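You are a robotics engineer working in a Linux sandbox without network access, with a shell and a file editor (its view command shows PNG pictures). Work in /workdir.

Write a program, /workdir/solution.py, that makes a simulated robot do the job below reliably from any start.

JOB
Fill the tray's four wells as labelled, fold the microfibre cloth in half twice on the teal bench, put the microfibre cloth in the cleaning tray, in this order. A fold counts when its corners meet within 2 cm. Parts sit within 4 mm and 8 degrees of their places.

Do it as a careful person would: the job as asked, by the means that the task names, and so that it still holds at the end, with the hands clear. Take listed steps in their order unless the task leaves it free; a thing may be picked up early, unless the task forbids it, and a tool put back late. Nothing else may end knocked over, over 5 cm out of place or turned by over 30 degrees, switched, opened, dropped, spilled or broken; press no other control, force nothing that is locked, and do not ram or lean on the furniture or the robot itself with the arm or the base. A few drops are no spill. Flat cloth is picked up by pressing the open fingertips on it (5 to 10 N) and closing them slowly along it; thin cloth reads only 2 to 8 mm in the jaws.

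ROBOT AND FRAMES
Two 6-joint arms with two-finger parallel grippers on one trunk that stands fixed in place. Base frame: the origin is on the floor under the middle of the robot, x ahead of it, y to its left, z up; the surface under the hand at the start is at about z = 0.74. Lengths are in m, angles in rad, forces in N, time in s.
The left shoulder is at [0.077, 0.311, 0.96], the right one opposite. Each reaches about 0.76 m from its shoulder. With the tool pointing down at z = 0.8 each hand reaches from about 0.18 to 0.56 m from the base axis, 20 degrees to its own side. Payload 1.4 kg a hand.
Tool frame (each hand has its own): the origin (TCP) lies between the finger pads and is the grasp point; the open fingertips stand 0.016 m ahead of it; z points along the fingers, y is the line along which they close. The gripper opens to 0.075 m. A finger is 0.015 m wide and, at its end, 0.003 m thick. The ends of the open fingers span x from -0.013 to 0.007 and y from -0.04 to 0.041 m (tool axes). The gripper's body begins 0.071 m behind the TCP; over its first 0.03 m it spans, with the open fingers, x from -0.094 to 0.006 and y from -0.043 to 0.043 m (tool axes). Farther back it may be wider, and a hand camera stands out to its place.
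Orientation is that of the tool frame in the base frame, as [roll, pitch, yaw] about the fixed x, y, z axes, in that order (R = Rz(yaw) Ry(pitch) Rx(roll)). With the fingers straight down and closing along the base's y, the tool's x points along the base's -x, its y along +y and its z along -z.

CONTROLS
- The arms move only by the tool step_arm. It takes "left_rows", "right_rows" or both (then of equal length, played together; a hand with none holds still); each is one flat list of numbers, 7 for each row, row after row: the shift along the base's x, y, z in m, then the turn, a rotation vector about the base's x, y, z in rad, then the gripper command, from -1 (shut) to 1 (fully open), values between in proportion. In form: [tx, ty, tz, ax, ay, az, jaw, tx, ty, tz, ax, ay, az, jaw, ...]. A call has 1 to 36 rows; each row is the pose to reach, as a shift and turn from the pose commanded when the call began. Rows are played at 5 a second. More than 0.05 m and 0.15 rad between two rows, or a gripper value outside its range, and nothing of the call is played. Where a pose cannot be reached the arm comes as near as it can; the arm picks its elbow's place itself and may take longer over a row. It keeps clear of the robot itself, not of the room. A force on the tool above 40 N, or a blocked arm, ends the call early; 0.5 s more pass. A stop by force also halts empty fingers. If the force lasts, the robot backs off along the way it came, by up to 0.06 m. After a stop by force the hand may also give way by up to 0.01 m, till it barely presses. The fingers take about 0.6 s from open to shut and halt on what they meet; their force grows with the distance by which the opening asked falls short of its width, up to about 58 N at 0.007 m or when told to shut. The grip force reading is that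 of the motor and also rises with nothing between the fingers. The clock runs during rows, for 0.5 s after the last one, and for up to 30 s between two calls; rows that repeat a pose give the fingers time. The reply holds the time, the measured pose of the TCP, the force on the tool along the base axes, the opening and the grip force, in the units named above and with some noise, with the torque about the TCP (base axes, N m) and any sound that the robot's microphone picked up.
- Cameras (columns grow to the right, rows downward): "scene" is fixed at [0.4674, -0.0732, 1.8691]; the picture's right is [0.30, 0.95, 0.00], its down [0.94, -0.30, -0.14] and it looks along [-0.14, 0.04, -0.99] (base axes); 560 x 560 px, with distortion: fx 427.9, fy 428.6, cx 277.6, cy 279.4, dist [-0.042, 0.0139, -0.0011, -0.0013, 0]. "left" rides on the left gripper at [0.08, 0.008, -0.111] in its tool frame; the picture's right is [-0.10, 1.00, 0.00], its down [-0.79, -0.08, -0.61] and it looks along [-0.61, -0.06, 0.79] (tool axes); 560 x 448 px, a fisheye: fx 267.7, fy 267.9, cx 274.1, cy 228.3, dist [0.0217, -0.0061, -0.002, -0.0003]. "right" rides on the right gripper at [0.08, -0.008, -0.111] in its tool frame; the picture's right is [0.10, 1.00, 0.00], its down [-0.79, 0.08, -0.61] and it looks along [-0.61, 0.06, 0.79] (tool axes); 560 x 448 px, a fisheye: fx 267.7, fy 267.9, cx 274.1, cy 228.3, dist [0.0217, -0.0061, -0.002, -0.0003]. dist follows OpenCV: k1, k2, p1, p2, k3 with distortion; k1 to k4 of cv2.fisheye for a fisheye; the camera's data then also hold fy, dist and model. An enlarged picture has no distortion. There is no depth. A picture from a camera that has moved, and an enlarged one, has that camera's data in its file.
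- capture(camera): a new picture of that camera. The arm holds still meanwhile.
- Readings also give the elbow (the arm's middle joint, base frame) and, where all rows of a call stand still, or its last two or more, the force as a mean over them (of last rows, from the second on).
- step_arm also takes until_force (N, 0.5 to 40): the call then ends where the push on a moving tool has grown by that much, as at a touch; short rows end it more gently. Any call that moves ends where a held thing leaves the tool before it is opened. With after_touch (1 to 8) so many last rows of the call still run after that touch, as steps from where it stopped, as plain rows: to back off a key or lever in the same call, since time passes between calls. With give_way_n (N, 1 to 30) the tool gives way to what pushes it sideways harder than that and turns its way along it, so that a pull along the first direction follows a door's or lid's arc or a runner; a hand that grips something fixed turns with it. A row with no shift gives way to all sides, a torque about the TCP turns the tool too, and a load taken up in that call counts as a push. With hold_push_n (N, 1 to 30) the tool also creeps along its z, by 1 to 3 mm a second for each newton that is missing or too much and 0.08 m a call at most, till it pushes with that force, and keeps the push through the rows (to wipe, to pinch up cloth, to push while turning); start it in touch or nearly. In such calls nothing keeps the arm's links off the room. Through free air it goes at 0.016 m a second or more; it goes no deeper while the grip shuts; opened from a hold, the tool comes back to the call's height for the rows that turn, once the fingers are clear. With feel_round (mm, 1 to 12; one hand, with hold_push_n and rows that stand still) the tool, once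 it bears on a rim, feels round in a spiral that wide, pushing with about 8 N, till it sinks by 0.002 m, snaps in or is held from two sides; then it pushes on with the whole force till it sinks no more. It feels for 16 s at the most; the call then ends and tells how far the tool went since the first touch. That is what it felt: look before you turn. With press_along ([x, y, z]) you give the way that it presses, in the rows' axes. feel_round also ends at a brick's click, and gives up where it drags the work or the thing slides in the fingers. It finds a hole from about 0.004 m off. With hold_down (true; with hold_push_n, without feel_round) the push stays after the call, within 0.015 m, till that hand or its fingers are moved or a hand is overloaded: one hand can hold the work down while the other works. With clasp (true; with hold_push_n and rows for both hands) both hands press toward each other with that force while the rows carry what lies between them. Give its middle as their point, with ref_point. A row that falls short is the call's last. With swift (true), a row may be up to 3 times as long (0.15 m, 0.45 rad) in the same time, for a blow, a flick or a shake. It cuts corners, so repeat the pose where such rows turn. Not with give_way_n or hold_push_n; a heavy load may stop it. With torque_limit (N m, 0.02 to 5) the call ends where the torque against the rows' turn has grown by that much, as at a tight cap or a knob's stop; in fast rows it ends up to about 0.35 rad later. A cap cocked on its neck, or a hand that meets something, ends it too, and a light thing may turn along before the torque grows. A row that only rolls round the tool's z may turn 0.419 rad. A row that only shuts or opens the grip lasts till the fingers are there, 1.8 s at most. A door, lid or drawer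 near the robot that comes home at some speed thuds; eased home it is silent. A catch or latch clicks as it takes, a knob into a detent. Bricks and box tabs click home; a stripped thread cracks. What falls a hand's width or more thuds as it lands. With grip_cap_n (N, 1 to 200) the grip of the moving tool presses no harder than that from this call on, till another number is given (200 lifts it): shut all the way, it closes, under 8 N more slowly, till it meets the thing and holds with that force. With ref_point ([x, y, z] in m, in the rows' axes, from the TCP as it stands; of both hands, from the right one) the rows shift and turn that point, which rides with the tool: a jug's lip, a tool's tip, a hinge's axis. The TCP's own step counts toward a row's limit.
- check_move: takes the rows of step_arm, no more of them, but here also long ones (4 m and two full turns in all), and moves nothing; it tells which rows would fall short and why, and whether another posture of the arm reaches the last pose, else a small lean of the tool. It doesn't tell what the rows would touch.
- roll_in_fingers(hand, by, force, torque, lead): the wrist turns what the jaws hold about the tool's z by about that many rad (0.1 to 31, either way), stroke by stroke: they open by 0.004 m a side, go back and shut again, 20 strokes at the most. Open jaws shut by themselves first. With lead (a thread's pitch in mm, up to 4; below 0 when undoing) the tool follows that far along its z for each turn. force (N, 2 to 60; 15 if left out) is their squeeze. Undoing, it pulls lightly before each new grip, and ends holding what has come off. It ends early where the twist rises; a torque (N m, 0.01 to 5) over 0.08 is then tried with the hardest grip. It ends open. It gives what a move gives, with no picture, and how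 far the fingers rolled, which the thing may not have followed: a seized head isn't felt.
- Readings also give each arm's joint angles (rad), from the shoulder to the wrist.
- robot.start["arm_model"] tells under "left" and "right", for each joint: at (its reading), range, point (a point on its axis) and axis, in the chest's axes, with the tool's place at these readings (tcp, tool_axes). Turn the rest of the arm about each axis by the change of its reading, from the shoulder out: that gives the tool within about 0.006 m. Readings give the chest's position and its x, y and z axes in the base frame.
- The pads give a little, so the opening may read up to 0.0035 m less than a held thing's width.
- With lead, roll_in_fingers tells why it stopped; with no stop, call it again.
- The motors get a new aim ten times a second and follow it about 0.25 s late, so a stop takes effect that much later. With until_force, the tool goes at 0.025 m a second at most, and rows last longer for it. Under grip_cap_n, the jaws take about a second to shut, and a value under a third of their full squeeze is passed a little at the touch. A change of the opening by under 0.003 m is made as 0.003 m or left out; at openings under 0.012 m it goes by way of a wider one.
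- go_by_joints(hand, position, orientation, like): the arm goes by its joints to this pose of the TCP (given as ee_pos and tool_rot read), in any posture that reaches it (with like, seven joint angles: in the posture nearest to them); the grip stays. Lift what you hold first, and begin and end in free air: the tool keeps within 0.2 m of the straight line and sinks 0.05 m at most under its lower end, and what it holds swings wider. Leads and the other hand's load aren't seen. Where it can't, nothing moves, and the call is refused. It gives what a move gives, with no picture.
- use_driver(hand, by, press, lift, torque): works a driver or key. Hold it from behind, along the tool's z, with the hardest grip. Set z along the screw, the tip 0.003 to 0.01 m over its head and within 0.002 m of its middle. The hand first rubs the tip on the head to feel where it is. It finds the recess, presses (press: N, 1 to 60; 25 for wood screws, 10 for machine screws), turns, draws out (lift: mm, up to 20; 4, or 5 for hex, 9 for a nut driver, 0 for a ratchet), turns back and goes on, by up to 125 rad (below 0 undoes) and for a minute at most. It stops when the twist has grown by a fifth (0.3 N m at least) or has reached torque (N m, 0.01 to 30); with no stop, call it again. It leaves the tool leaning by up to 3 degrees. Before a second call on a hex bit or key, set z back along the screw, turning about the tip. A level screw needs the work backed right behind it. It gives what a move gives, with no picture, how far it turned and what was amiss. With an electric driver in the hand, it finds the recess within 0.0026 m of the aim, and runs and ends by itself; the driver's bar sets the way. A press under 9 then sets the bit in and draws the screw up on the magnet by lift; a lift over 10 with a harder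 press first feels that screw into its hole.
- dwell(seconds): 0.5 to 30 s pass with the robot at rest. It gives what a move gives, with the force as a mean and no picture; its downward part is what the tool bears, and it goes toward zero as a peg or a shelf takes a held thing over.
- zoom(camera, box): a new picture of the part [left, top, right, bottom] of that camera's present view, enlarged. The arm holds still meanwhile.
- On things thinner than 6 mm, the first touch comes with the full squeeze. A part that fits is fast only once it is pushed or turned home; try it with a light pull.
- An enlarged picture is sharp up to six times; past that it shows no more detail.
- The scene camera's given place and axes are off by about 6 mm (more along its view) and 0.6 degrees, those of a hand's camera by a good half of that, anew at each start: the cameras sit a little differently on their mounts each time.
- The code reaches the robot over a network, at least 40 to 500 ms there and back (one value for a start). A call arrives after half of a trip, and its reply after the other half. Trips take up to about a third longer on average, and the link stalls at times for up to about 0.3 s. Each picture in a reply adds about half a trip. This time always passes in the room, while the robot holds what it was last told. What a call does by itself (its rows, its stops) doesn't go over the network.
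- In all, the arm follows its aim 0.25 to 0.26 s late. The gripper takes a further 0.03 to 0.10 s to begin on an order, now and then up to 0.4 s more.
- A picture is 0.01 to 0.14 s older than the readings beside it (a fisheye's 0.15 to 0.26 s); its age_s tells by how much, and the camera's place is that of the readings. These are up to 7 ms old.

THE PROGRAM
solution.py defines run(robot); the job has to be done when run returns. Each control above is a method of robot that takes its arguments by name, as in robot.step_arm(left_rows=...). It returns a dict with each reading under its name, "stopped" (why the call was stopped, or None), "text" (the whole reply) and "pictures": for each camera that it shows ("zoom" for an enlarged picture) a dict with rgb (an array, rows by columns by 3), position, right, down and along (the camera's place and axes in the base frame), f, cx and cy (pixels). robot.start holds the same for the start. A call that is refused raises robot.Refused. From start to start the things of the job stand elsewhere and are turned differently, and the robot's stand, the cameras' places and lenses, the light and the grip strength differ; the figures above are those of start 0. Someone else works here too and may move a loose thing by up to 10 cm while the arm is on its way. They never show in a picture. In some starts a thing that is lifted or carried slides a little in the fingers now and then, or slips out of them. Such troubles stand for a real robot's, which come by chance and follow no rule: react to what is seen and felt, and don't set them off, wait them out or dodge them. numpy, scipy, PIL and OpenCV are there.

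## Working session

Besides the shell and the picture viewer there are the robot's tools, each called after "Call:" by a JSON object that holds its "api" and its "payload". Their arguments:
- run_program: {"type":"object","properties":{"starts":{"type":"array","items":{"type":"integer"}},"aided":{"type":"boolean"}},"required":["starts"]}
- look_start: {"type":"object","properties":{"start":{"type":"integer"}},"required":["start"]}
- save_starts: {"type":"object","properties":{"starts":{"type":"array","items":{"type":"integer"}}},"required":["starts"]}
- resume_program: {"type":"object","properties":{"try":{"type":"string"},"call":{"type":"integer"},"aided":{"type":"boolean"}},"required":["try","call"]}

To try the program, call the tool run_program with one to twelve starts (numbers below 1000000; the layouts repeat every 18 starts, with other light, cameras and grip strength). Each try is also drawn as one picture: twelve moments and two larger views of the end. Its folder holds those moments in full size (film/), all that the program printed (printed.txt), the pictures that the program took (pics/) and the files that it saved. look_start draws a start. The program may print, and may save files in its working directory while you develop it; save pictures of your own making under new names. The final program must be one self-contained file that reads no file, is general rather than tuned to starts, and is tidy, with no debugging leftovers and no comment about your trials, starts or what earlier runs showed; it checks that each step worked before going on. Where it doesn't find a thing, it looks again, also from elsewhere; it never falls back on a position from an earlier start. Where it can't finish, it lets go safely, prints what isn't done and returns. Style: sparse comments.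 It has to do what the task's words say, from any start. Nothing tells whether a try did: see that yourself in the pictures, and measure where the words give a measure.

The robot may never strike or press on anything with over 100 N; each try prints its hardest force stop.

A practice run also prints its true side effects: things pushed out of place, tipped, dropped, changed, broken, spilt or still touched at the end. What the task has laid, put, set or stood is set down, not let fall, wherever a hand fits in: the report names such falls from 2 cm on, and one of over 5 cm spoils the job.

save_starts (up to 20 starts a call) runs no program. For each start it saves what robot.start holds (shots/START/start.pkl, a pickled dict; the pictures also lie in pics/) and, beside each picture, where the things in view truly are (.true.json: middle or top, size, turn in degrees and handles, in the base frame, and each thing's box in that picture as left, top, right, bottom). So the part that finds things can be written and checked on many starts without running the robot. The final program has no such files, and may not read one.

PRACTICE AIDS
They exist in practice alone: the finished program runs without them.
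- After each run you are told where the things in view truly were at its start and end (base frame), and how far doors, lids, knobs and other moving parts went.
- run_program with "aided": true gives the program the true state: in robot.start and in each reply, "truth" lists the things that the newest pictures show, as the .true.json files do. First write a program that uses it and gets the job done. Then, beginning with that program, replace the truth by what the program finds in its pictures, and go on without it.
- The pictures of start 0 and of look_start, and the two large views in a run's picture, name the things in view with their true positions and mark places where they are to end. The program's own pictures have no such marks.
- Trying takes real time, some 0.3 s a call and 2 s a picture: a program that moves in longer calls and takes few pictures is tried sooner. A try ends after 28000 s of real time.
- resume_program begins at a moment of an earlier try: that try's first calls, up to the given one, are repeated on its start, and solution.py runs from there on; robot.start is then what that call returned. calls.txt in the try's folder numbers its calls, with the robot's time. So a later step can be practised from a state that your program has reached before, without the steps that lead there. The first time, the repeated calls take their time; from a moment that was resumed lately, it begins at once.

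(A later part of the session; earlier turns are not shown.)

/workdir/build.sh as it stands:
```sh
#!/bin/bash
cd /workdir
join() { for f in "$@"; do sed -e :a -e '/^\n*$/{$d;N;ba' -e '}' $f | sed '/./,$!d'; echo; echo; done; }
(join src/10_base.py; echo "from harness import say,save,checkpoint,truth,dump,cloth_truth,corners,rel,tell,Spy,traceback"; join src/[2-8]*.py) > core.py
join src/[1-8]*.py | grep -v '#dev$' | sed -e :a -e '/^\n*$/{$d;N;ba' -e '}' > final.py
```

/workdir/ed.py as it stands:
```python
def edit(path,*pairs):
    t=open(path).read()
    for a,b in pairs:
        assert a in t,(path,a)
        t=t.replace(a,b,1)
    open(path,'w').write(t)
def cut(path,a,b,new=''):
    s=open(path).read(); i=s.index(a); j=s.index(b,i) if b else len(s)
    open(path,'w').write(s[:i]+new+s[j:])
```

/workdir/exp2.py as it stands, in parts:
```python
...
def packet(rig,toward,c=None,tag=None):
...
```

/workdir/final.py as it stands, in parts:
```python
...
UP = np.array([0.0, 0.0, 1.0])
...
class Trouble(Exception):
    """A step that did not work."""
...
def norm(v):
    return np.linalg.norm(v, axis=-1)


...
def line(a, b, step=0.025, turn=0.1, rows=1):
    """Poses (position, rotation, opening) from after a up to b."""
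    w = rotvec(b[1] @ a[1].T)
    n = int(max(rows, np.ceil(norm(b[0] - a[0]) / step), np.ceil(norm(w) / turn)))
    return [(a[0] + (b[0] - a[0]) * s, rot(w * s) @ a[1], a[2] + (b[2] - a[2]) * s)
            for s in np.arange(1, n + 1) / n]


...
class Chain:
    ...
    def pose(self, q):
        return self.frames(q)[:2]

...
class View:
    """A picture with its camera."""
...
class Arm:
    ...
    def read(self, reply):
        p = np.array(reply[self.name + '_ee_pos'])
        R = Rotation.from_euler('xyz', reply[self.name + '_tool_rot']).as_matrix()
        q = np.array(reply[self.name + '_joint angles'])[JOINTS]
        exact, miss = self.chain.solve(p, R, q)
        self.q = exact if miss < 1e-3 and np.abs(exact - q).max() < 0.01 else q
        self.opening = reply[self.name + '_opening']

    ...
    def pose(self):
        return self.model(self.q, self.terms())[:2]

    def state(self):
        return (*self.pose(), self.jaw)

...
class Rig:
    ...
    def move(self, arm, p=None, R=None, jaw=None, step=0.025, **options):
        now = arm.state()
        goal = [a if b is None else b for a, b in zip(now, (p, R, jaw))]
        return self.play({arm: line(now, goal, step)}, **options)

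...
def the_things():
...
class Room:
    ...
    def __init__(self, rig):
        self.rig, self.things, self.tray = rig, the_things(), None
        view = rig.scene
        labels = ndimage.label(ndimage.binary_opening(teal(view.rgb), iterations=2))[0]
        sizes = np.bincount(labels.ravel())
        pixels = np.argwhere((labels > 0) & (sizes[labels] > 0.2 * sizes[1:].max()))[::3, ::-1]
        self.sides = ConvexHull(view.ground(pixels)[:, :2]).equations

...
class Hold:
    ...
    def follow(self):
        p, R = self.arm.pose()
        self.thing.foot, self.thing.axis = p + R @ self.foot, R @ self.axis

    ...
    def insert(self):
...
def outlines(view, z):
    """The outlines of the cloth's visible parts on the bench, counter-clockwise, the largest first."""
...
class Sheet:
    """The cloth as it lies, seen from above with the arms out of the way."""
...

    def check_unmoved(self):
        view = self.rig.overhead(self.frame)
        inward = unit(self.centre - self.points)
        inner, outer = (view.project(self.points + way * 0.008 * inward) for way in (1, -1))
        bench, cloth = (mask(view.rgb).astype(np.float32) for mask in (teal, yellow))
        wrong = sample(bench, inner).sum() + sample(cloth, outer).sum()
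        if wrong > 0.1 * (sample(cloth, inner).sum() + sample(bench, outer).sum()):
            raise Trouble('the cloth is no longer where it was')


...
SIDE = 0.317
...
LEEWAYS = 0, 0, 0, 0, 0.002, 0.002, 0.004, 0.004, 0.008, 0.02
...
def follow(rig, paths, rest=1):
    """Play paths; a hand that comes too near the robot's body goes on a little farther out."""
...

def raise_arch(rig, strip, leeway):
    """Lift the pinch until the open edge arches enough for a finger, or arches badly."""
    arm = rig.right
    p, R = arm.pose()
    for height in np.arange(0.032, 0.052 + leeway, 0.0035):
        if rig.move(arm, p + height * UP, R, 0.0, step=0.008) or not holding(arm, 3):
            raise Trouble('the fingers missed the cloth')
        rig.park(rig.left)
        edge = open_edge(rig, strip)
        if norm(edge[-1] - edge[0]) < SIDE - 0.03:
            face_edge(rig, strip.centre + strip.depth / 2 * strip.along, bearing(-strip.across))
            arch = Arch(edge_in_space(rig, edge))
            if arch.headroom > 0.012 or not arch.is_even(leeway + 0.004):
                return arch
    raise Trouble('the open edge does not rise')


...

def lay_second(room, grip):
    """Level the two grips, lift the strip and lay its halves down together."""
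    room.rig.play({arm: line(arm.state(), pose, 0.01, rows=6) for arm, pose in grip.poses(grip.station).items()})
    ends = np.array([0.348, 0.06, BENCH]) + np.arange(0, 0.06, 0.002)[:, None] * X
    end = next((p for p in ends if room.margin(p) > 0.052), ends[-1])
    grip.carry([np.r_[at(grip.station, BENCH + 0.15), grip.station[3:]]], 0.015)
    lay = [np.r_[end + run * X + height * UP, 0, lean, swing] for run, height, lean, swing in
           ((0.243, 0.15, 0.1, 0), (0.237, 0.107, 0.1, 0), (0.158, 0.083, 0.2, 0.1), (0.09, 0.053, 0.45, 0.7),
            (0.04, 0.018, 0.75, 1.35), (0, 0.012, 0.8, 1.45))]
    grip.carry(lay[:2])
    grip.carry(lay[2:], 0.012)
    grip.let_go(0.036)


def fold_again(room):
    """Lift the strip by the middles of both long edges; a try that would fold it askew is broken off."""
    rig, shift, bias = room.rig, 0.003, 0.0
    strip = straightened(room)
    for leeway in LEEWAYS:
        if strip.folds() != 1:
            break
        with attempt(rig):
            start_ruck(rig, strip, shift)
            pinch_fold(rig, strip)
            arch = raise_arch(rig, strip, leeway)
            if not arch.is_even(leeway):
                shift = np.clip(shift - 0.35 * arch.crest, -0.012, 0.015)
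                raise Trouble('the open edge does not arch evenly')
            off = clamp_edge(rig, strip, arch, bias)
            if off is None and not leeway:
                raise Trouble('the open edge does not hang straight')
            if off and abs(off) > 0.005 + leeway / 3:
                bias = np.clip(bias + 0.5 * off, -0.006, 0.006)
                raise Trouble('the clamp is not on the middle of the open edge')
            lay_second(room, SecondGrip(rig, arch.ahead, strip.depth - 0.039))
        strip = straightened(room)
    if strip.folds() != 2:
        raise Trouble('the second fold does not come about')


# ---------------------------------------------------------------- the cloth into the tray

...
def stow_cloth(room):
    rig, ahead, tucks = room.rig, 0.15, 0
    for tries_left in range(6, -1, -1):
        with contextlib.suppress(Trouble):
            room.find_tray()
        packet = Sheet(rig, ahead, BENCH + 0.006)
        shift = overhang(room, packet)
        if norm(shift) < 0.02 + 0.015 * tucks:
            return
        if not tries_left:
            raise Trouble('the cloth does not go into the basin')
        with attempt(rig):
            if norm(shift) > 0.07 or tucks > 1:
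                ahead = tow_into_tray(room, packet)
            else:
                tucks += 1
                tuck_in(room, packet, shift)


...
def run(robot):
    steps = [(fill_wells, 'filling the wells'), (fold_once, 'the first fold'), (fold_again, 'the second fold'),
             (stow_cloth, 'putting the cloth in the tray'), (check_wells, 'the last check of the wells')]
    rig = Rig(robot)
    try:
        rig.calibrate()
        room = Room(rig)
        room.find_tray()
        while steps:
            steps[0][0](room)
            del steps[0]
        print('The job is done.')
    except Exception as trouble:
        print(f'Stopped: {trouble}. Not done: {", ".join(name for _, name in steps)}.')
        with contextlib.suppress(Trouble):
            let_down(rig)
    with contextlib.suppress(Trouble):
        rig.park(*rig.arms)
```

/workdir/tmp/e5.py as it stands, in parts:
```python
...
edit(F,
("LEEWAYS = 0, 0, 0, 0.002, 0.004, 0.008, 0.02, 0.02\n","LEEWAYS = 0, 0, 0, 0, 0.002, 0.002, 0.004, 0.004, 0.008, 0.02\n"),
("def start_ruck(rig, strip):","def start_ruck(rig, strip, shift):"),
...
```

View /workdir/tmp/m.png

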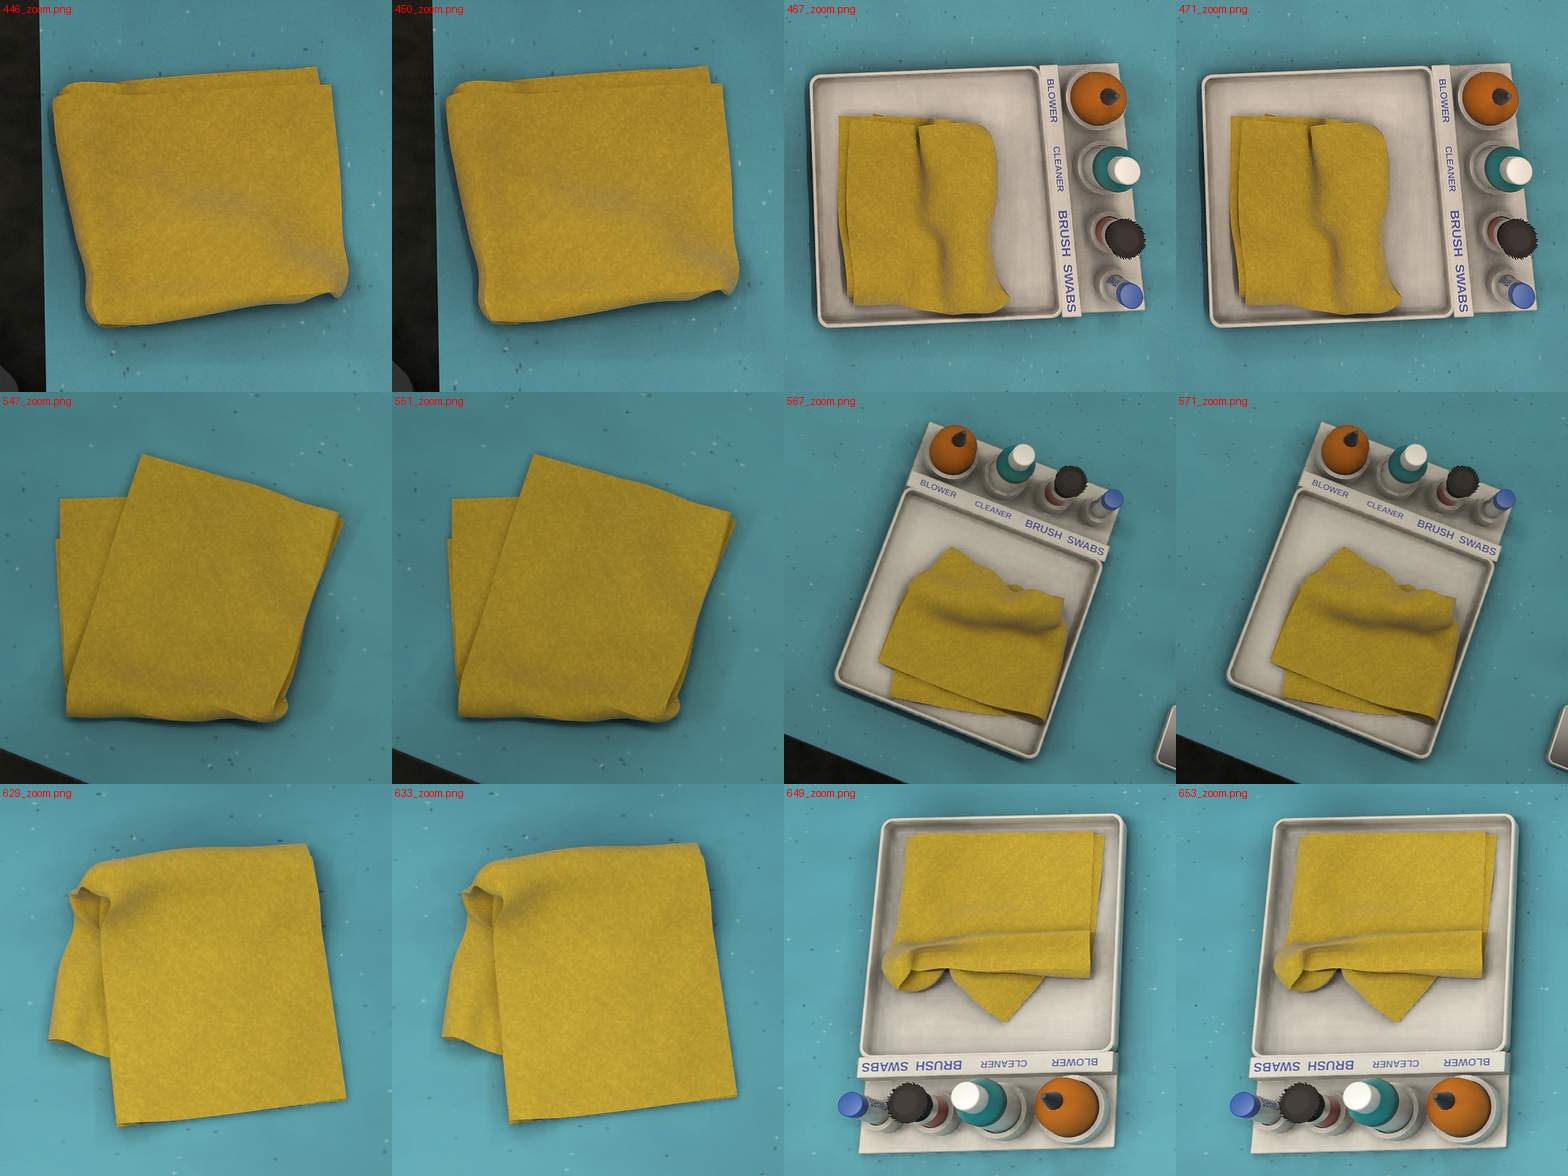

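```bash
cd /workdir && diff src_bak172/70_fold.py src/70_fold.py; diff -q src_bak172 src
```

```text
6a7
> LEEWAYS = 0, 0, 0, 0, 0.002, 0.002, 0.004, 0.004, 0.008, 0.02
34a36,40
> def descent(arm, p, R, jaw):
>     heights = 0.014, 0.021, 0.028, 0.036, 0.053, 0.072, 0.85 - p[2]
>     return eased(arm, [(p + height * UP, R, jaw) for height in heights])[::-1]
> 
> 
38c44
<     rig.swing({arm: (at(p, 0.85), R, jaw) for arm, (p, R) in poses.items()})
---
>     rig.swing({arm: descent(arm, *pose, jaw)[0] for arm, pose in poses.items()})
41,42c47
<     rig.play({arm: route([arm.state(), (p + 0.035 * UP, R, jaw)]) + line((p + 0.035 * UP, R, jaw), (p + 0.014 * UP, R, jaw), 0.008)
<               for arm, (p, R) in poses.items()})
---
>     rig.play({arm: descent(arm, *pose, jaw) for arm, pose in poses.items()})
69c74,80
< def work_fingers(rig, arm, pin, R, jaw, force):
---
> def astride(pin, R, jaw, step):
>     """The pose with the left fingertip on a spot and the right one a step lower."""
>     R = rot(step / max(jaw, 0.02) * heading(yaw_tilt(R)[0])) @ R
>     return pin - toe(R) - jaw / 2 * R[:, 1], R, jaw
> 
> 
> def work_fingers(rig, arm, pin, R, jaw, force, step=0.0):
74c85
<         aims = arm.aims([(pin - toe(R) - width / 2 * R[:, 1], R, width) for width in jaws])
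---
>         aims = arm.aims([astride(pin, R, width, step) for width in jaws])
88c99
<         turn = next((rot(n) @ turn for n in nudges if reaches(arm, [(p, rot(n) @ turn @ R, jaw)], 0)), turn)
---
>         turn = next((rot(n) @ turn for n in nudges if reaches(arm, [(p, rot(n) @ turn @ R, jaw)], 0.001)), turn)
340c351
<     """The raised open edge: its crest's distance from its middle, and the place where the clamp goes under it."""
---
>     """The raised open edge, with its crest's distance from its middle."""
344c355
<         run = (edge - (edge[0] + edge[-1]) / 2) @ way
---
>         self.edge, self.run = edge, (edge - (edge[0] + edge[-1]) / 2) @ way
346,349c357,359
<         self.crest = np.average(run, weights=np.maximum(heights - heights.max() / 2, 1e-9))
<         self.height, self.headroom = heights.max(), heights[np.abs(run - 0.005) < 0.011].min()
<         self.spot = at(edge[np.abs(run + 0.005).argmin()], BENCH + np.clip(self.headroom - 0.011, 0.005, 0.007))
<         say('arch sep %d crest %.1f apex %d high %d clear %d'%(self.span*1e3,self.crest*1e3,run[heights.argmax()]*1e3,self.height*1e3,self.headroom*1e3)) #dev
---
>         self.crest = np.average(self.run, weights=np.maximum(heights - heights.max() / 2, 1e-9))
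>         self.headroom = heights[np.abs(self.run - 0.002 - 0.6 * self.crest) < 0.011].min()
>         say('arch sep %d crest %.1f apex %d high %d clear %d'%(self.span*1e3,self.crest*1e3,self.run[heights.argmax()]*1e3,heights.max()*1e3,self.headroom*1e3)) #dev
353c363,368
<         return abs(self.crest - 0.002) < 0.007 + leeway and self.span > SIDE - 0.044 - 3 * leeway
---
>         return abs(self.crest - 0.001) < 0.008 + leeway and self.span > SIDE - 0.044 - 3 * leeway
> 
>     def spot(self, bias):
>         """Where the lower finger's corner goes, to hold the cloth's middle."""
>         nearest = np.abs(self.run - 0.6 * self.crest + 0.0052 - bias).argmin()
>         return at(self.edge[nearest], BENCH + np.clip(self.headroom - 0.011, 0.005, 0.007))
388c403
< def start_ruck(rig, strip):
---
> def start_ruck(rig, strip, shift):
391c406
<     spot = at(strip.corners[2:].mean(0) + 0.007 * way - 0.018 * strip.along, BENCH + 2 * LAYER)
---
>     spot = at(strip.corners[2:].mean(0) + shift * way - 0.018 * strip.along, BENCH + 2 * LAYER)
395c410
<     rig.move(arm, arm.pose()[0] + 0.04 * UP, R, step=0.008)
---
>     follow(rig, {arm: line(arm.state(), (arm.pose()[0] + 0.04 * UP, R, arm.jaw), 0.008)})
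399,401c414,416
< def pinch_fold(rig, strip, beyond):
<     """Pinch the folded edge, a little beyond its middle."""
<     spot = at(strip.centre - (strip.depth / 2 - 0.02) * strip.along - beyond * strip.across, BENCH + 2 * LAYER)
---
> def pinch_fold(rig, strip):
>     """Pinch the middle of the folded edge."""
>     spot = at(strip.centre - (strip.depth / 2 - 0.02) * strip.along, BENCH + 2 * LAYER)
403c418
<     say('pinched',round(rig.right.opening*1e3,1),'aim %.1f'%(beyond*1e3)) #dev
---
>     say('pinched',round(rig.right.opening*1e3,1),'aim 0') #dev
410c425
<     for height in np.arange(0.032, 0.075, 0.0035):
---
>     for height in np.arange(0.032, 0.052 + leeway, 0.0035):
419,420c434,435
<             if rig.robot.truth: say('  true',np.round((corners(rig)[[3,0,2,1]]-arch.spot)@heading(arch.ahead)*1e3)) #dev
<             if arch.headroom > 0.012 or arch.height > 0.025 and not arch.is_even(leeway):
---
>             if rig.robot.truth: say('  true',np.round((corners(rig)[[3,0,2,1]]-arch.spot(0))@heading(arch.ahead)*1e3)) #dev
>             if arch.headroom > 0.012 or not arch.is_even(leeway + 0.004):
425,427c440,442
< def clamp_edge(rig, strip, arch, leeway):
<     """Clamp both layers of the open edge at its middle, and lift them."""
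<     arm, spot = rig.left, at(arch.spot, BENCH + 0.005)
---
> def clamp_edge(rig, strip, arch, bias):
>     """Clamp both layers of the open edge and lift them; returns how far its middle is from the clamp, if that shows."""
>     arm, spot = rig.left, at(arch.spot(bias), BENCH + 0.005)
438c453
<     top = arch.spot + 0.016 * into
---
>     top = arch.spot(bias) + 0.016 * into
449c464
<     off = (edge[0] + chord / 2 - p - R @ [0.008, 0, 0.001]) @ unit(chord) - 0.005
---
>     off = (edge[0] + chord / 2 - p - R @ [0.008, 0, 0.001]) @ unit(chord) - 0.0013
451,453c466
<     if rig.robot.truth: v=rig.overhead(edge[0]+0.05*circle(4)); save(v,'lv'); dump('level',v,edge); save(rig.look(arm,p+0.035*np.vstack([np.eye(3),-np.eye(3)])),'cl') #dev
<     if norm(chord) > 0.235 and abs(off) > 0.009 + leeway:
<         raise Trouble('the clamp is not on the middle of the open edge')
---
>     return off if norm(chord) > 0.235 else None
533,535c546,548
<     lay = [np.r_[end + way, 0, lean, swing] for *way, lean, swing in
<            ((0.24, 0.015, 0.15, 0.1, 0), (0.24, 0.015, 0.112, 0.1, 0), (0.158, 0.008, 0.088, 0.2, 0.1),
<             (0.09, 0, 0.055, 0.45, 0.7), (0.04, 0, 0.018, 0.75, 1.35), (0, 0, 0.012, 0.8, 1.45))]
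---
>     lay = [np.r_[end + run * X + height * UP, 0, lean, swing] for run, height, lean, swing in
>            ((0.243, 0.15, 0.1, 0), (0.237, 0.107, 0.1, 0), (0.158, 0.083, 0.2, 0.1), (0.09, 0.053, 0.45, 0.7),
>             (0.04, 0.018, 0.75, 1.35), (0, 0.012, 0.8, 1.45))]
544c557
<     rig, aim = room.rig, 0.0
---
>     rig, shift, bias = room.rig, 0.003, 0.0
547c560
<     for leeway in (0, 0, 0, 0.002, 0.004, 0.008, 0.02, 0.02):
---
>     for leeway in LEEWAYS:
551,552c564,565
<             start_ruck(rig, strip)
<             pinch_fold(rig, strip, aim)
---
>             start_ruck(rig, strip, shift)
>             pinch_fold(rig, strip)
555c568
<                 aim = np.clip(aim - 0.4 * arch.crest, -0.005, 0.005)
---
>                 shift = np.clip(shift - 0.35 * arch.crest, -0.012, 0.015)
557c570,575
<             clamp_edge(rig, strip, arch, leeway)
---
>             off = clamp_edge(rig, strip, arch, bias)
>             if off is None and not leeway:
>                 raise Trouble('the open edge does not hang straight')
>             if off and abs(off) > 0.005 + leeway / 3:
>                 bias = np.clip(bias + 0.5 * off, -0.006, 0.006)
>                 raise Trouble('the clamp is not on the middle of the open edge')
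590,593c608,612
<     pin = at(packet.centre + (nose + 0.014) * packet.along + (side + WIDE - 0.005) * packet.across, BENCH + 0.003)
<     R = rot(0.05 * packet.along) @ tool(ahead, 0.15)
<     land(rig, packet, {arm: (pin - WIDE / 2 * R[:, 1], R)}, WIDE, 9)
<     work_fingers(rig, arm, pin, R, 0.0, 9)
---
>     pin = at(packet.centre + (nose + 0.016) * packet.along + (side + WIDE - 0.005) * packet.across, BENCH + 0.003)
>     R, thickness = tool(ahead, 0.15), 3 * LAYER
>     p, rolled, _ = astride(pin, R, WIDE, thickness)
>     land(rig, packet, {arm: (p + toe(rolled), rolled)}, WIDE, 9)
>     work_fingers(rig, arm, pin, R, 0.0, 9, thickness)
596a616
>         say('towed %.1f'%(arm.opening*1e3),rig.robot.truth and cloth_truth(rig,1.45,True,'towed')) #dev
Files src_bak172/30_arm.py and src/30_arm.py differ
Files src_bak172/40_fit.py and src/40_fit.py differ
Files src_bak172/55_wells.py and src/55_wells.py differ
Files src_bak172/60_sheet.py and src/60_sheet.py differ
Files src_bak172/70_fold.py and src/70_fold.py differ
```

```bash
cd /workdir && diff src_bak172/60_sheet.py src/60_sheet.py; cp -r src src_bak175b && python - <<'E'
import re
from ed import *
old=open('src_bak172/70_fold.py').read(); new=open('src/70_fold.py').read()
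def block(text,name):
    m=re.search(r'^(def|class) %s\b.*?(?=^\S|\Z)'%name,text,re.S|re.M)
    m=re.search(r'^(?:def|class) %s\b[^\n]*\n(?:[ \t][^\n]*\n|\n)*'%name,text,re.M)
    return m.group(0)
for name in ('Arch','start_ruck','pinch_fold','raise_arch','clamp_edge','lay_second','fold_again'):
    new=new.replace(block(new,name),block(old,name))
new=new.replace("LEEWAYS = 0, 0, 0, 0, 0.002, 0.002, 0.004, 0.004, 0.008, 0.02","LEEWAYS = 0, 0, 0, 0.002, 0.004, 0.008, 0.02, 0.02")
new=new.replace("for leeway in (0, 0, 0, 0.002, 0.004, 0.008, 0.02, 0.02):","for leeway in LEEWAYS:")
new=new.replace("    rig.move(arm, arm.pose()[0] + 0.04 * UP, R, step=0.008)\n","    follow(rig, {arm: line(arm.state(), (arm.pose()[0] + 0.04 * UP, R, arm.jaw), 0.008)})\n")
open('src/70_fold.py','w').write(new)
edit('src/60_sheet.py',("""    def check_unmoved(self):
""","""    def askew(self):
        \"\"\"Whether the outline of the twice-folded cloth shows a layer that sticks out.\"\"\"
        flat = self.points[:, :2]
        sides = ConvexHull(flat).equations
        dent = -(flat @ sides[:, :2].T + sides[:, 2]).max(1).min()
        longest = max(cv2.minAreaRect(flat.astype(np.float32) * 1000)[1]) / 1000
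        say('askew',round(dent*1e3),round(longest*1e3)) #dev
        return dent > 0.012 or longest > SIDE / 2 + 0.025

    def check_unmoved(self):
"""))
E
./build.sh; cat > tmp/ta.py <<'E'
import sys,json,numpy as np,glob,cv2
sys.path.insert(0,'.')
from PIL import Image
import final as S
from scipy.spatial import ConvexHull
def load(f):
    d=json.load(open(f+'.json')); d['rgb']=np.array(Image.open(f+'.png').convert('RGB')); return S.View(d)
for d in sorted(glob.glob('runs/172_start*')+glob.glob('runs/175_start45[679]')):
    out=[]
    for f in sorted(glob.glob(d+'/pics/*_zoom.png'))[-12:-4]:
        r=S.outlines(load(f[:-4]),S.BENCH+0.004)
        if not r: continue
        flat=r[0][:,:2]; s=ConvexHull(flat).equations
        w=sorted(cv2.minAreaRect(flat.astype(np.float32)*1000)[1])
        if 110<w[0]<200 and w[1]<220: out.append((f[-12:-9],round(-(flat@s[:,:2].T+s[:,2]).max(1).min()*1e3),round(w[0]),round(w[1])))
    print(d[-3:],out)
E
python tmp/ta.py
```

```text
10c10
<     labels, count = ndimage.label(ndimage.binary_opening(yellow(view.rgb)))
---
>     labels = ndimage.label(ndimage.binary_opening(yellow(view.rgb)))[0]
414 [('359', 9, 161, 163), ('363', 9, 161, 163), ('381', 8, 162, 170), ('383', 8, 162, 170), ('385', 8, 162, 170)]
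415 [('439', 5, 152, 162), ('443', 5, 152, 162), ('449', 60, 152, 161), ('461', 6, 148, 167), ('463', 6, 148, 167), ('465', 6, 148, 167)]
416 [('374', 5, 156, 163), ('378', 5, 156, 163), ('397', 7, 133, 168), ('399', 8, 133, 168), ('401', 7, 133, 168)]
417 [('610', 15, 162, 177), ('614', 15, 162, 177), ('619', 38, 139, 162), ('630', 19, 145, 171), ('632', 19, 145, 170), ('634', 19, 146, 171)]
418 [('506', 7, 151, 163), ('510', 7, 151, 162), ('529', 8, 139, 164), ('531', 8, 139, 164), ('533', 8, 140, 164)]
456 [('446', 5, 158, 174), ('450', 5, 158, 173), ('467', 12, 144, 170), ('469', 12, 144, 170), ('471', 13, 144, 170)]
457 [('547', 20, 182, 186), ('551', 20, 182, 186), ('556', 47, 110, 183), ('567', 12, 158, 170), ('569', 12, 158, 168), ('571', 12, 158, 169)]
459 [('629', 22, 174, 177), ('633', 22, 174, 177), ('638', 58, 171, 177), ('649', 28, 167, 174), ('651', 28, 167, 174), ('653', 28, 167, 174)]
```

```bash
cd /workdir && python - <<'E'
from ed import *
edit('src/70_fold.py',("""        raise Trouble('the second fold does not come about')
""","""        raise Trouble('the second fold does not come about')
    if strip.askew():
        room.flaws.append('the corners of the second fold do not meet')
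"""),
("""        if norm(shift) < 0.02 + 0.015 * tucks:
            return
""","""        if norm(shift) < 0.02 + 0.015 * tucks:
            if packet.askew():
                room.flaws.append('the layers lie askew in the tray')
            return
"""))
edit('src/50_room.py',("self.rig, self.things, self.tray = rig, the_things(), None","self.rig, self.things, self.tray, self.flaws = rig, the_things(), None, []"))
edit('src/80_run.py',("print('The job is done.')","""print(f'Not done as asked: {"; ".join(room.flaws)}.' if room.flaws else 'All steps are carried out.')"""))
E
cp solution.py final_175b.py; ./build.sh && cp final.py solution.py && python -c "
import solution as S, numpy as np, json
from PIL import Image
for f in ('runs/175_start457/pics/547_zoom','runs/172_start416/pics/374_zoom'):
    d=json.load(open(f+'.json')); d['rgb']=np.array(Image.open(f+'.png').convert('RGB'))
    s=S.Sheet.__new__(S.Sheet); s.points=S.outlines(S.View(d),S.BENCH)[0]; print(s.askew())
" && python tmp/lint.py | grep -v unread; grep -n "#dev\|say(\|truth\|dump(\|open(" solution.py; sed -n '/^def fold_again/,/^# ---/p' solution.py; sed -n '/^def clamp_edge/,/^def let_down/p' solution.py
```

```text
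True
False
attr LOOP
attr BORES
attr WALL
2424 139 []
def fold_again(room):
    """Lift the strip by the middles of both long edges; a try that would fold it askew is broken off."""
    rig, aim = room.rig, 0.0
    strip = straightened(room)
    for leeway in LEEWAYS:
        if strip.folds() != 1:
            break
        with attempt(rig):
            start_ruck(rig, strip)
            pinch_fold(rig, strip, aim)
            arch = raise_arch(rig, strip, leeway)
            if not arch.is_even(leeway):
                aim = np.clip(aim - 0.4 * arch.crest, -0.005, 0.005)
                raise Trouble('the open edge does not arch evenly')
            clamp_edge(rig, strip, arch, leeway)
            lay_second(room, SecondGrip(rig, arch.ahead, strip.depth - 0.039))
        strip = straightened(room)
    if strip.folds() != 2:
        raise Trouble('the second fold does not come about')
    if strip.askew():
        room.flaws.append('the corners of the second fold do not meet')


# ---------------------------------------------------------------- the cloth into the tray
def clamp_edge(rig, strip, arch, leeway):
    """Clamp both layers of the open edge at its middle, and lift them."""
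    arm, spot = rig.left, at(arch.spot, BENCH + 0.005)
    for turn in arch.ahead + np.arange(0, 0.9, 0.03):
        R, into = flat(turn), -left_of(turn)
        if reaches(arm, [blade(spot + z * UP + run * into, R, WIDE) for z in (0, 0.06) for run in (-0.04, 0.02)], 0.003):
            break
    else:
        raise OutOfReach('the left hand cannot reach the open edge')
    rig.swing({arm: blade(spot - 0.035 * into + 0.05 * UP, R, WIDE)})
    rig.move(arm, *blade(spot - 0.025 * into + 0.004 * UP, R, WIDE), step=0.015)
    rig.settle({arm: blade(spot - 0.015 * into, R, WIDE)}, 0.001, 3)
    rig.move(arm, *blade(spot + 0.016 * into, R, WIDE), step=0.006)
    top = arch.spot + 0.016 * into
    rig.move(arm, *blade(top, R, WIDE), step=0.006)
    for _ in range(3):
        jaw = arm.opening
        if not rig.play({arm: [blade(top, R, jaw * max(0, 1 - k / 8)) for k in range(1, 11)]}, free=False):
            break
    rig.move(arm, *blade(at(top, max(top[2] + 0.015, BENCH + 0.06)), R, 0.0), step=0.008)
    if arm.opening < 0.002:
        raise Trouble('the fingers missed the open edge')
    edge, (p, R) = open_edge(rig, strip), arm.pose()
    chord = edge[-1] - edge[0]
    off = (edge[0] + chord / 2 - p - R @ [0.008, 0, 0.001]) @ unit(chord) - 0.005
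    if norm(chord) > 0.235 and abs(off) > 0.009 + leeway:
        raise Trouble('the clamp is not on the middle of the open edge')


def let_down(rig):
```

Call:
{"api": "run_program", "payload": {"starts": [473,476,460,461]}}

```text
start 473: the program ran to its end; ended at 781 s after 391 calls; force stops 0; side effects: none; picture: runs/176_start473/film.png
truly, at the start (base frame, m): air blower middle [0.613, 0.305, 0.792], turned -54.0 degrees; screen cleaner middle [0.427, 0.417, 0.794], turned 116.0 degrees; dust brush middle [0.452, 0.228, 0.781], turned 15.0 degrees; swab tube middle [0.479, 0.302, 0.779], turned -125.0 degrees; microfibre cloth middle [0.51, 0.041, 0.742], its own corners [[0.321, 0.159, 0.741], [0.388, -0.146, 0.741], [0.699, -0.074, 0.741], [0.63, 0.223, 0.741]], 99% lying open; teal bench top [0.598, -0.275, 0.74], turned -90.0 degrees; tray top [0.413, -0.265, 0.744], turned -90.0 degrees; cleaning tray middle [0.45, -0.265, 0.754], turned -90.0 degrees
truly, at the end (base frame, m): air blower middle [0.558, -0.193, 0.796], turned -147.0 degrees; screen cleaner middle [0.558, -0.249, 0.798], turned -4.0 degrees; dust brush middle [0.558, -0.301, 0.785], turned -77.0 degrees; swab tube middle [0.559, -0.344, 0.783], turned 145.0 degrees; microfibre cloth middle [0.399, -0.276, 0.753], its own corners [[0.334, -0.196, 0.747], [0.347, -0.216, 0.748], [0.328, -0.21, 0.749], [0.34, -0.198, 0.745]], 20% lying open; teal bench top [0.598, -0.275, 0.74], turned -90.0 degrees; tray top [0.412, -0.265, 0.744], turned -90.0 degrees; bridge bar middle [0.314, -0.665, 0.745], turned -90.0 degrees; thumb nut middle [0.37, -0.665, 0.747], turned 0.0 degrees; white phone middle [0.383, -0.54, 0.745], turned -90.0 degrees; thumb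 nut middle [0.428, -0.665, 0.747], turned 0.0 degrees; pressure plate middle [0.383, -0.79, 0.748], turned -90.0 degrees
Not done as asked: the layers lie askew in the tray.

start 476: the program ran to its end; ended at 934 s after 441 calls; force stops 0; side effects: none; picture: runs/176_start476/film.png
truly, at the start (base frame, m): air blower middle [0.382, 0.44, 0.792], turned 157.0 degrees; screen cleaner middle [0.41, 0.37, 0.794], turned 46.0 degrees; dust brush middle [0.308, 0.456, 0.781], turned 148.0 degrees; swab tube middle [0.241, 0.297, 0.779], turned -90.0 degrees; microfibre cloth middle [0.428, 0.105, 0.742], its own corners [[0.246, 0.233, 0.741], [0.296, -0.075, 0.741], [0.61, -0.02, 0.741], [0.558, 0.281, 0.741]], 99% lying open; teal bench top [0.498, -0.225, 0.74], turned -90.0 degrees; tray top [0.313, -0.215, 0.744], turned -90.0 degrees; cleaning tray middle [0.35, -0.215, 0.754], turned -90.0 degrees
truly, at the end (base frame, m): air blower middle [0.459, -0.143, 0.796], turned -22.0 degrees; screen cleaner middle [0.459, -0.2, 0.798], turned -44.0 degrees; dust brush middle [0.459, -0.252, 0.785], turned 3.0 degrees; swab tube middle [0.46, -0.295, 0.783], turned 180.0 degrees; microfibre cloth middle [0.311, -0.232, 0.754], its own corners [[0.259, -0.144, 0.746], [0.256, -0.143, 0.748], [0.254, -0.148, 0.749], [0.241, -0.156, 0.745]], 23% lying open; teal bench top [0.498, -0.225, 0.74], turned -90.0 degrees; tray top [0.313, -0.215, 0.744], turned -90.0 degrees; bridge bar middle [0.214, -0.615, 0.745], turned -90.0 degrees; thumb nut middle [0.27, -0.615, 0.747], turned 0.0 degrees; white phone middle [0.283, -0.49, 0.745], turned -90.0 degrees; thumb nut middle [0.328, -0.615, 0.747], turned 0.0 degrees; pressure plate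 middle [0.283, -0.74, 0.748], turned -90.0 degrees; green pad middle [0.423, -0.45, 0.744], turned 0.0 degrees; red pad middle [0.423, -0.78, 0.744], turned 0.0 degrees
Trying again: the clamp is not on the middle of the open edge.
Trying again: the open edge does not arch evenly.
Not done as asked: the corners of the second fold do not meet.

start 460: the program ran to its end; ended at 580 s after 352 calls; force stops 0; side effects: none; picture: runs/176_start460/film.png
truly, at the start (base frame, m): air blower middle [0.205, 0.399, 0.792], turned -126.0 degrees; screen cleaner middle [0.426, 0.351, 0.794], turned -79.0 degrees; dust brush middle [0.328, 0.337, 0.781], turned 8.0 degrees; swab tube middle [0.248, 0.232, 0.779], turned -112.0 degrees; microfibre cloth middle [0.441, 0.057, 0.742], its own corners [[0.249, 0.17, 0.741], [0.324, -0.133, 0.741], [0.633, -0.053, 0.741], [0.557, 0.242, 0.741]], 99% lying open; teal bench top [0.498, -0.275, 0.74], turned -90.0 degrees; tray top [0.313, -0.265, 0.744], turned -90.0 degrees; cleaning tray middle [0.35, -0.265, 0.754], turned -90.0 degrees
truly, at the end (base frame, m): air blower middle [0.459, -0.193, 0.796], turned 82.0 degrees; screen cleaner middle [0.459, -0.25, 0.798], turned -164.0 degrees; dust brush middle [0.46, -0.303, 0.785], turned -99.0 degrees; swab tube middle [0.572, -0.438, 0.749], turned 119.0 degrees; microfibre cloth middle [0.441, 0.057, 0.742], its own corners [[0.249, 0.17, 0.741], [0.324, -0.133, 0.741], [0.633, -0.053, 0.741], [0.557, 0.242, 0.741]], 99% lying open; teal bench top [0.498, -0.275, 0.74], turned -90.0 degrees; tray top [0.313, -0.265, 0.744], turned -90.0 degrees; bridge bar middle [0.214, -0.665, 0.745], turned -90.0 degrees; white phone middle [0.283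, -0.54, 0.745], turned -90.0 degrees; thumb nut middle [0.27, -0.665, 0.747], turned 0.0 degrees; thumb nut middle [0.328, -0.665, 0.747], turned 0.0 degrees; pressure plate middle [0.283, -0.79, 0.748], turned -90.0 degrees; green pad middle [0.423, -0.5, 0.744], turned 0.0 degrees
Trying again: the swab tube does not go into its well.
Trying again: the swab tube is not to be seen.
Trying again: the swab tube is not to be seen.
Trying again: the swab tube is not to be seen.
Trying again: the swab tube is not to be seen.
Trying again: the swab tube is not to be seen.
Stopped: not in its well: swab tube. Not done: filling the wells, the first fold, the second fold, putting the cloth in the tray, the last check of the wells.

start 461: the program ran to its end; ended at 727 s after 339 calls; force stops 0; side effects: none; picture: runs/176_start461/film.png
truly, at the start (base frame, m): air blower middle [0.444, 0.444, 0.792], turned -100.0 degrees; screen cleaner middle [0.265, 0.491, 0.794], turned -112.0 degrees; dust brush middle [0.248, 0.429, 0.781], turned -83.0 degrees; swab tube middle [0.235, 0.329, 0.779], turned -120.0 degrees; microfibre cloth middle [0.398, 0.103, 0.742], its own corners [[0.239, 0.259, 0.741], [0.239, -0.054, 0.741], [0.558, -0.049, 0.741], [0.554, 0.256, 0.741]], 96% lying open; teal bench top [0.498, -0.225, 0.74], turned -90.0 degrees; tray top [0.313, -0.215, 0.744], turned -90.0 degrees; cleaning tray middle [0.35, -0.215, 0.754], turned -90.0 degrees
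truly, at the end (base frame, m): air blower middle [0.461, -0.149, 0.796], turned 167.0 degrees; screen cleaner middle [0.46, -0.207, 0.798], turned 108.0 degrees; dust brush middle [0.459, -0.258, 0.785], turned -81.0 degrees; swab tube middle [0.327, 0.063, 0.78], turned 116.0 degrees; microfibre cloth middle [0.398, 0.103, 0.742], its own corners [[0.239, 0.259, 0.741], [0.239, -0.054, 0.741], [0.557, -0.05, 0.741], [0.554, 0.256, 0.741]], 96% lying open; teal bench top [0.498, -0.225, 0.74], turned -90.0 degrees; tray top [0.313, -0.22, 0.744], turned -91.0 degrees; bridge bar middle [0.214, -0.615, 0.745], turned -90.0 degrees; thumb nut middle [0.27, -0.615, 0.747], turned 0.0 degrees; white phone middle [0.283, -0.49, 0.745], turned -90.0 degrees; thumb nut middle [0.328, -0.615, 0.747], turned 0.0 degrees; pressure plate middle [0.283, -0.74, 0.748], turned -90.0 degrees; green pad middle [0.423, -0.45, 0.744], turned 0.0 degrees; red pad middle [0.423, -0.78, 0.744], turned 0.0 degrees
Trying again: the swab tube does not sit in the fingers.
Trying again: the swab tube is no longer where it was.
Trying again: the swab tube is no longer where it was.
Trying again: the swab tube is no longer where it was.
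Trying again: the swab tube is no longer where it was.
Trying again: the swab tube is no longer where it was.
Stopped: not in its well: swab tube. Not done: filling the wells, the first fold, the second fold, putting the cloth in the tray, the last check of the wells.
```

```bash
cd /workdir; ls runs/176_start461/pics | grep -v json | sed -n 10,75p | tr '\n' ' '; echo; ls runs/176_start460/pics | grep -v json | sed -n 10,70p | tr '\n' ' '; python - <<'E'
import numpy as np, itertools
for c in ([[0.334, -0.196, 0.747], [0.347, -0.216, 0.748], [0.328, -0.21, 0.749], [0.34, -0.198, 0.745]],[[0.259, -0.144, 0.746], [0.256, -0.143, 0.748], [0.254, -0.148, 0.749], [0.241, -0.156, 0.745]]):
    c=np.array(c); print([round(np.linalg.norm(a-b)*1e3,1) for a,b in itertools.combinations(c,2)])
E
```

```text
009_zoom.png 014_left.png 015_zoom.png 017_right.png 018_zoom.png 021_left.png 022_zoom.png 023_right.png 024_zoom.png 027_left.png 028_zoom.png 029_right.png 030_zoom.png 033_left.png 034_right.png 035_zoom.png 038_left.png 039_right.png 043_scene.png 044_zoom.png 045_zoom.png 049_zoom.png 056_left.png 057_zoom.png 059_zoom.png 069_zoom.png 083_zoom.png 084_zoom.png 085_zoom.png 086_zoom.png 087_zoom.png 088_zoom.png 089_zoom.png 090_zoom.png 096_right.png 097_zoom.png 100_zoom.png 111_zoom.png 122_scene.png 123_zoom.png 124_zoom.png 125_zoom.png 126_zoom.png 127_zoom.png 131_right.png 132_zoom.png 138_scene.png 139_zoom.png 140_zoom.png 141_zoom.png 142_zoom.png 143_zoom.png 144_zoom.png 148_left.png 149_zoom.png 151_zoom.png 160_zoom.png 173_zoom.png 174_zoom.png 175_zoom.png 176_zoom.png 179_right.png 180_zoom.png 183_zoom.png 190_right.png 192_zoom.png 
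013_zoom.png 014_right.png 015_zoom.png 018_left.png 019_zoom.png 020_right.png 021_zoom.png 023_left.png 024_zoom.png 025_right.png 026_zoom.png 029_left.png 030_right.png 032_zoom.png 034_left.png 035_right.png 040_scene.png 041_zoom.png 042_zoom.png 047_right.png 048_zoom.png 050_zoom.png 058_right.png 059_zoom.png 062_zoom.png 067_zoom.png 071_zoom.png 079_zoom.png 083_zoom.png 090_zoom.png 094_zoom.png 102_zoom.png 104_zoom.png 111_zoom.png 114_zoom.png 122_zoom.png 135_scene.png 136_zoom.png 137_zoom.png 138_zoom.png 139_zoom.png 140_zoom.png 141_zoom.png 142_zoom.png 143_zoom.png 144_zoom.png 145_zoom.png 146_zoom.png 147_zoom.png 148_scene.png 149_zoom.png 150_zoom.png 151_zoom.png 152_zoom.png 153_zoom.png 154_zoom.png 155_zoom.png 156_zoom.png 157_zoom.png 158_zoom.png 159_zoom.png [np.float64(23.9), np.float64(15.4), np.float64(6.6), np.float64(19.9), np.float64(19.5), np.float64(17.4)]
[np.float64(3.7), np.float64(7.1), np.float64(21.7), np.float64(5.5), np.float64(20.1), np.float64(15.8)]
```

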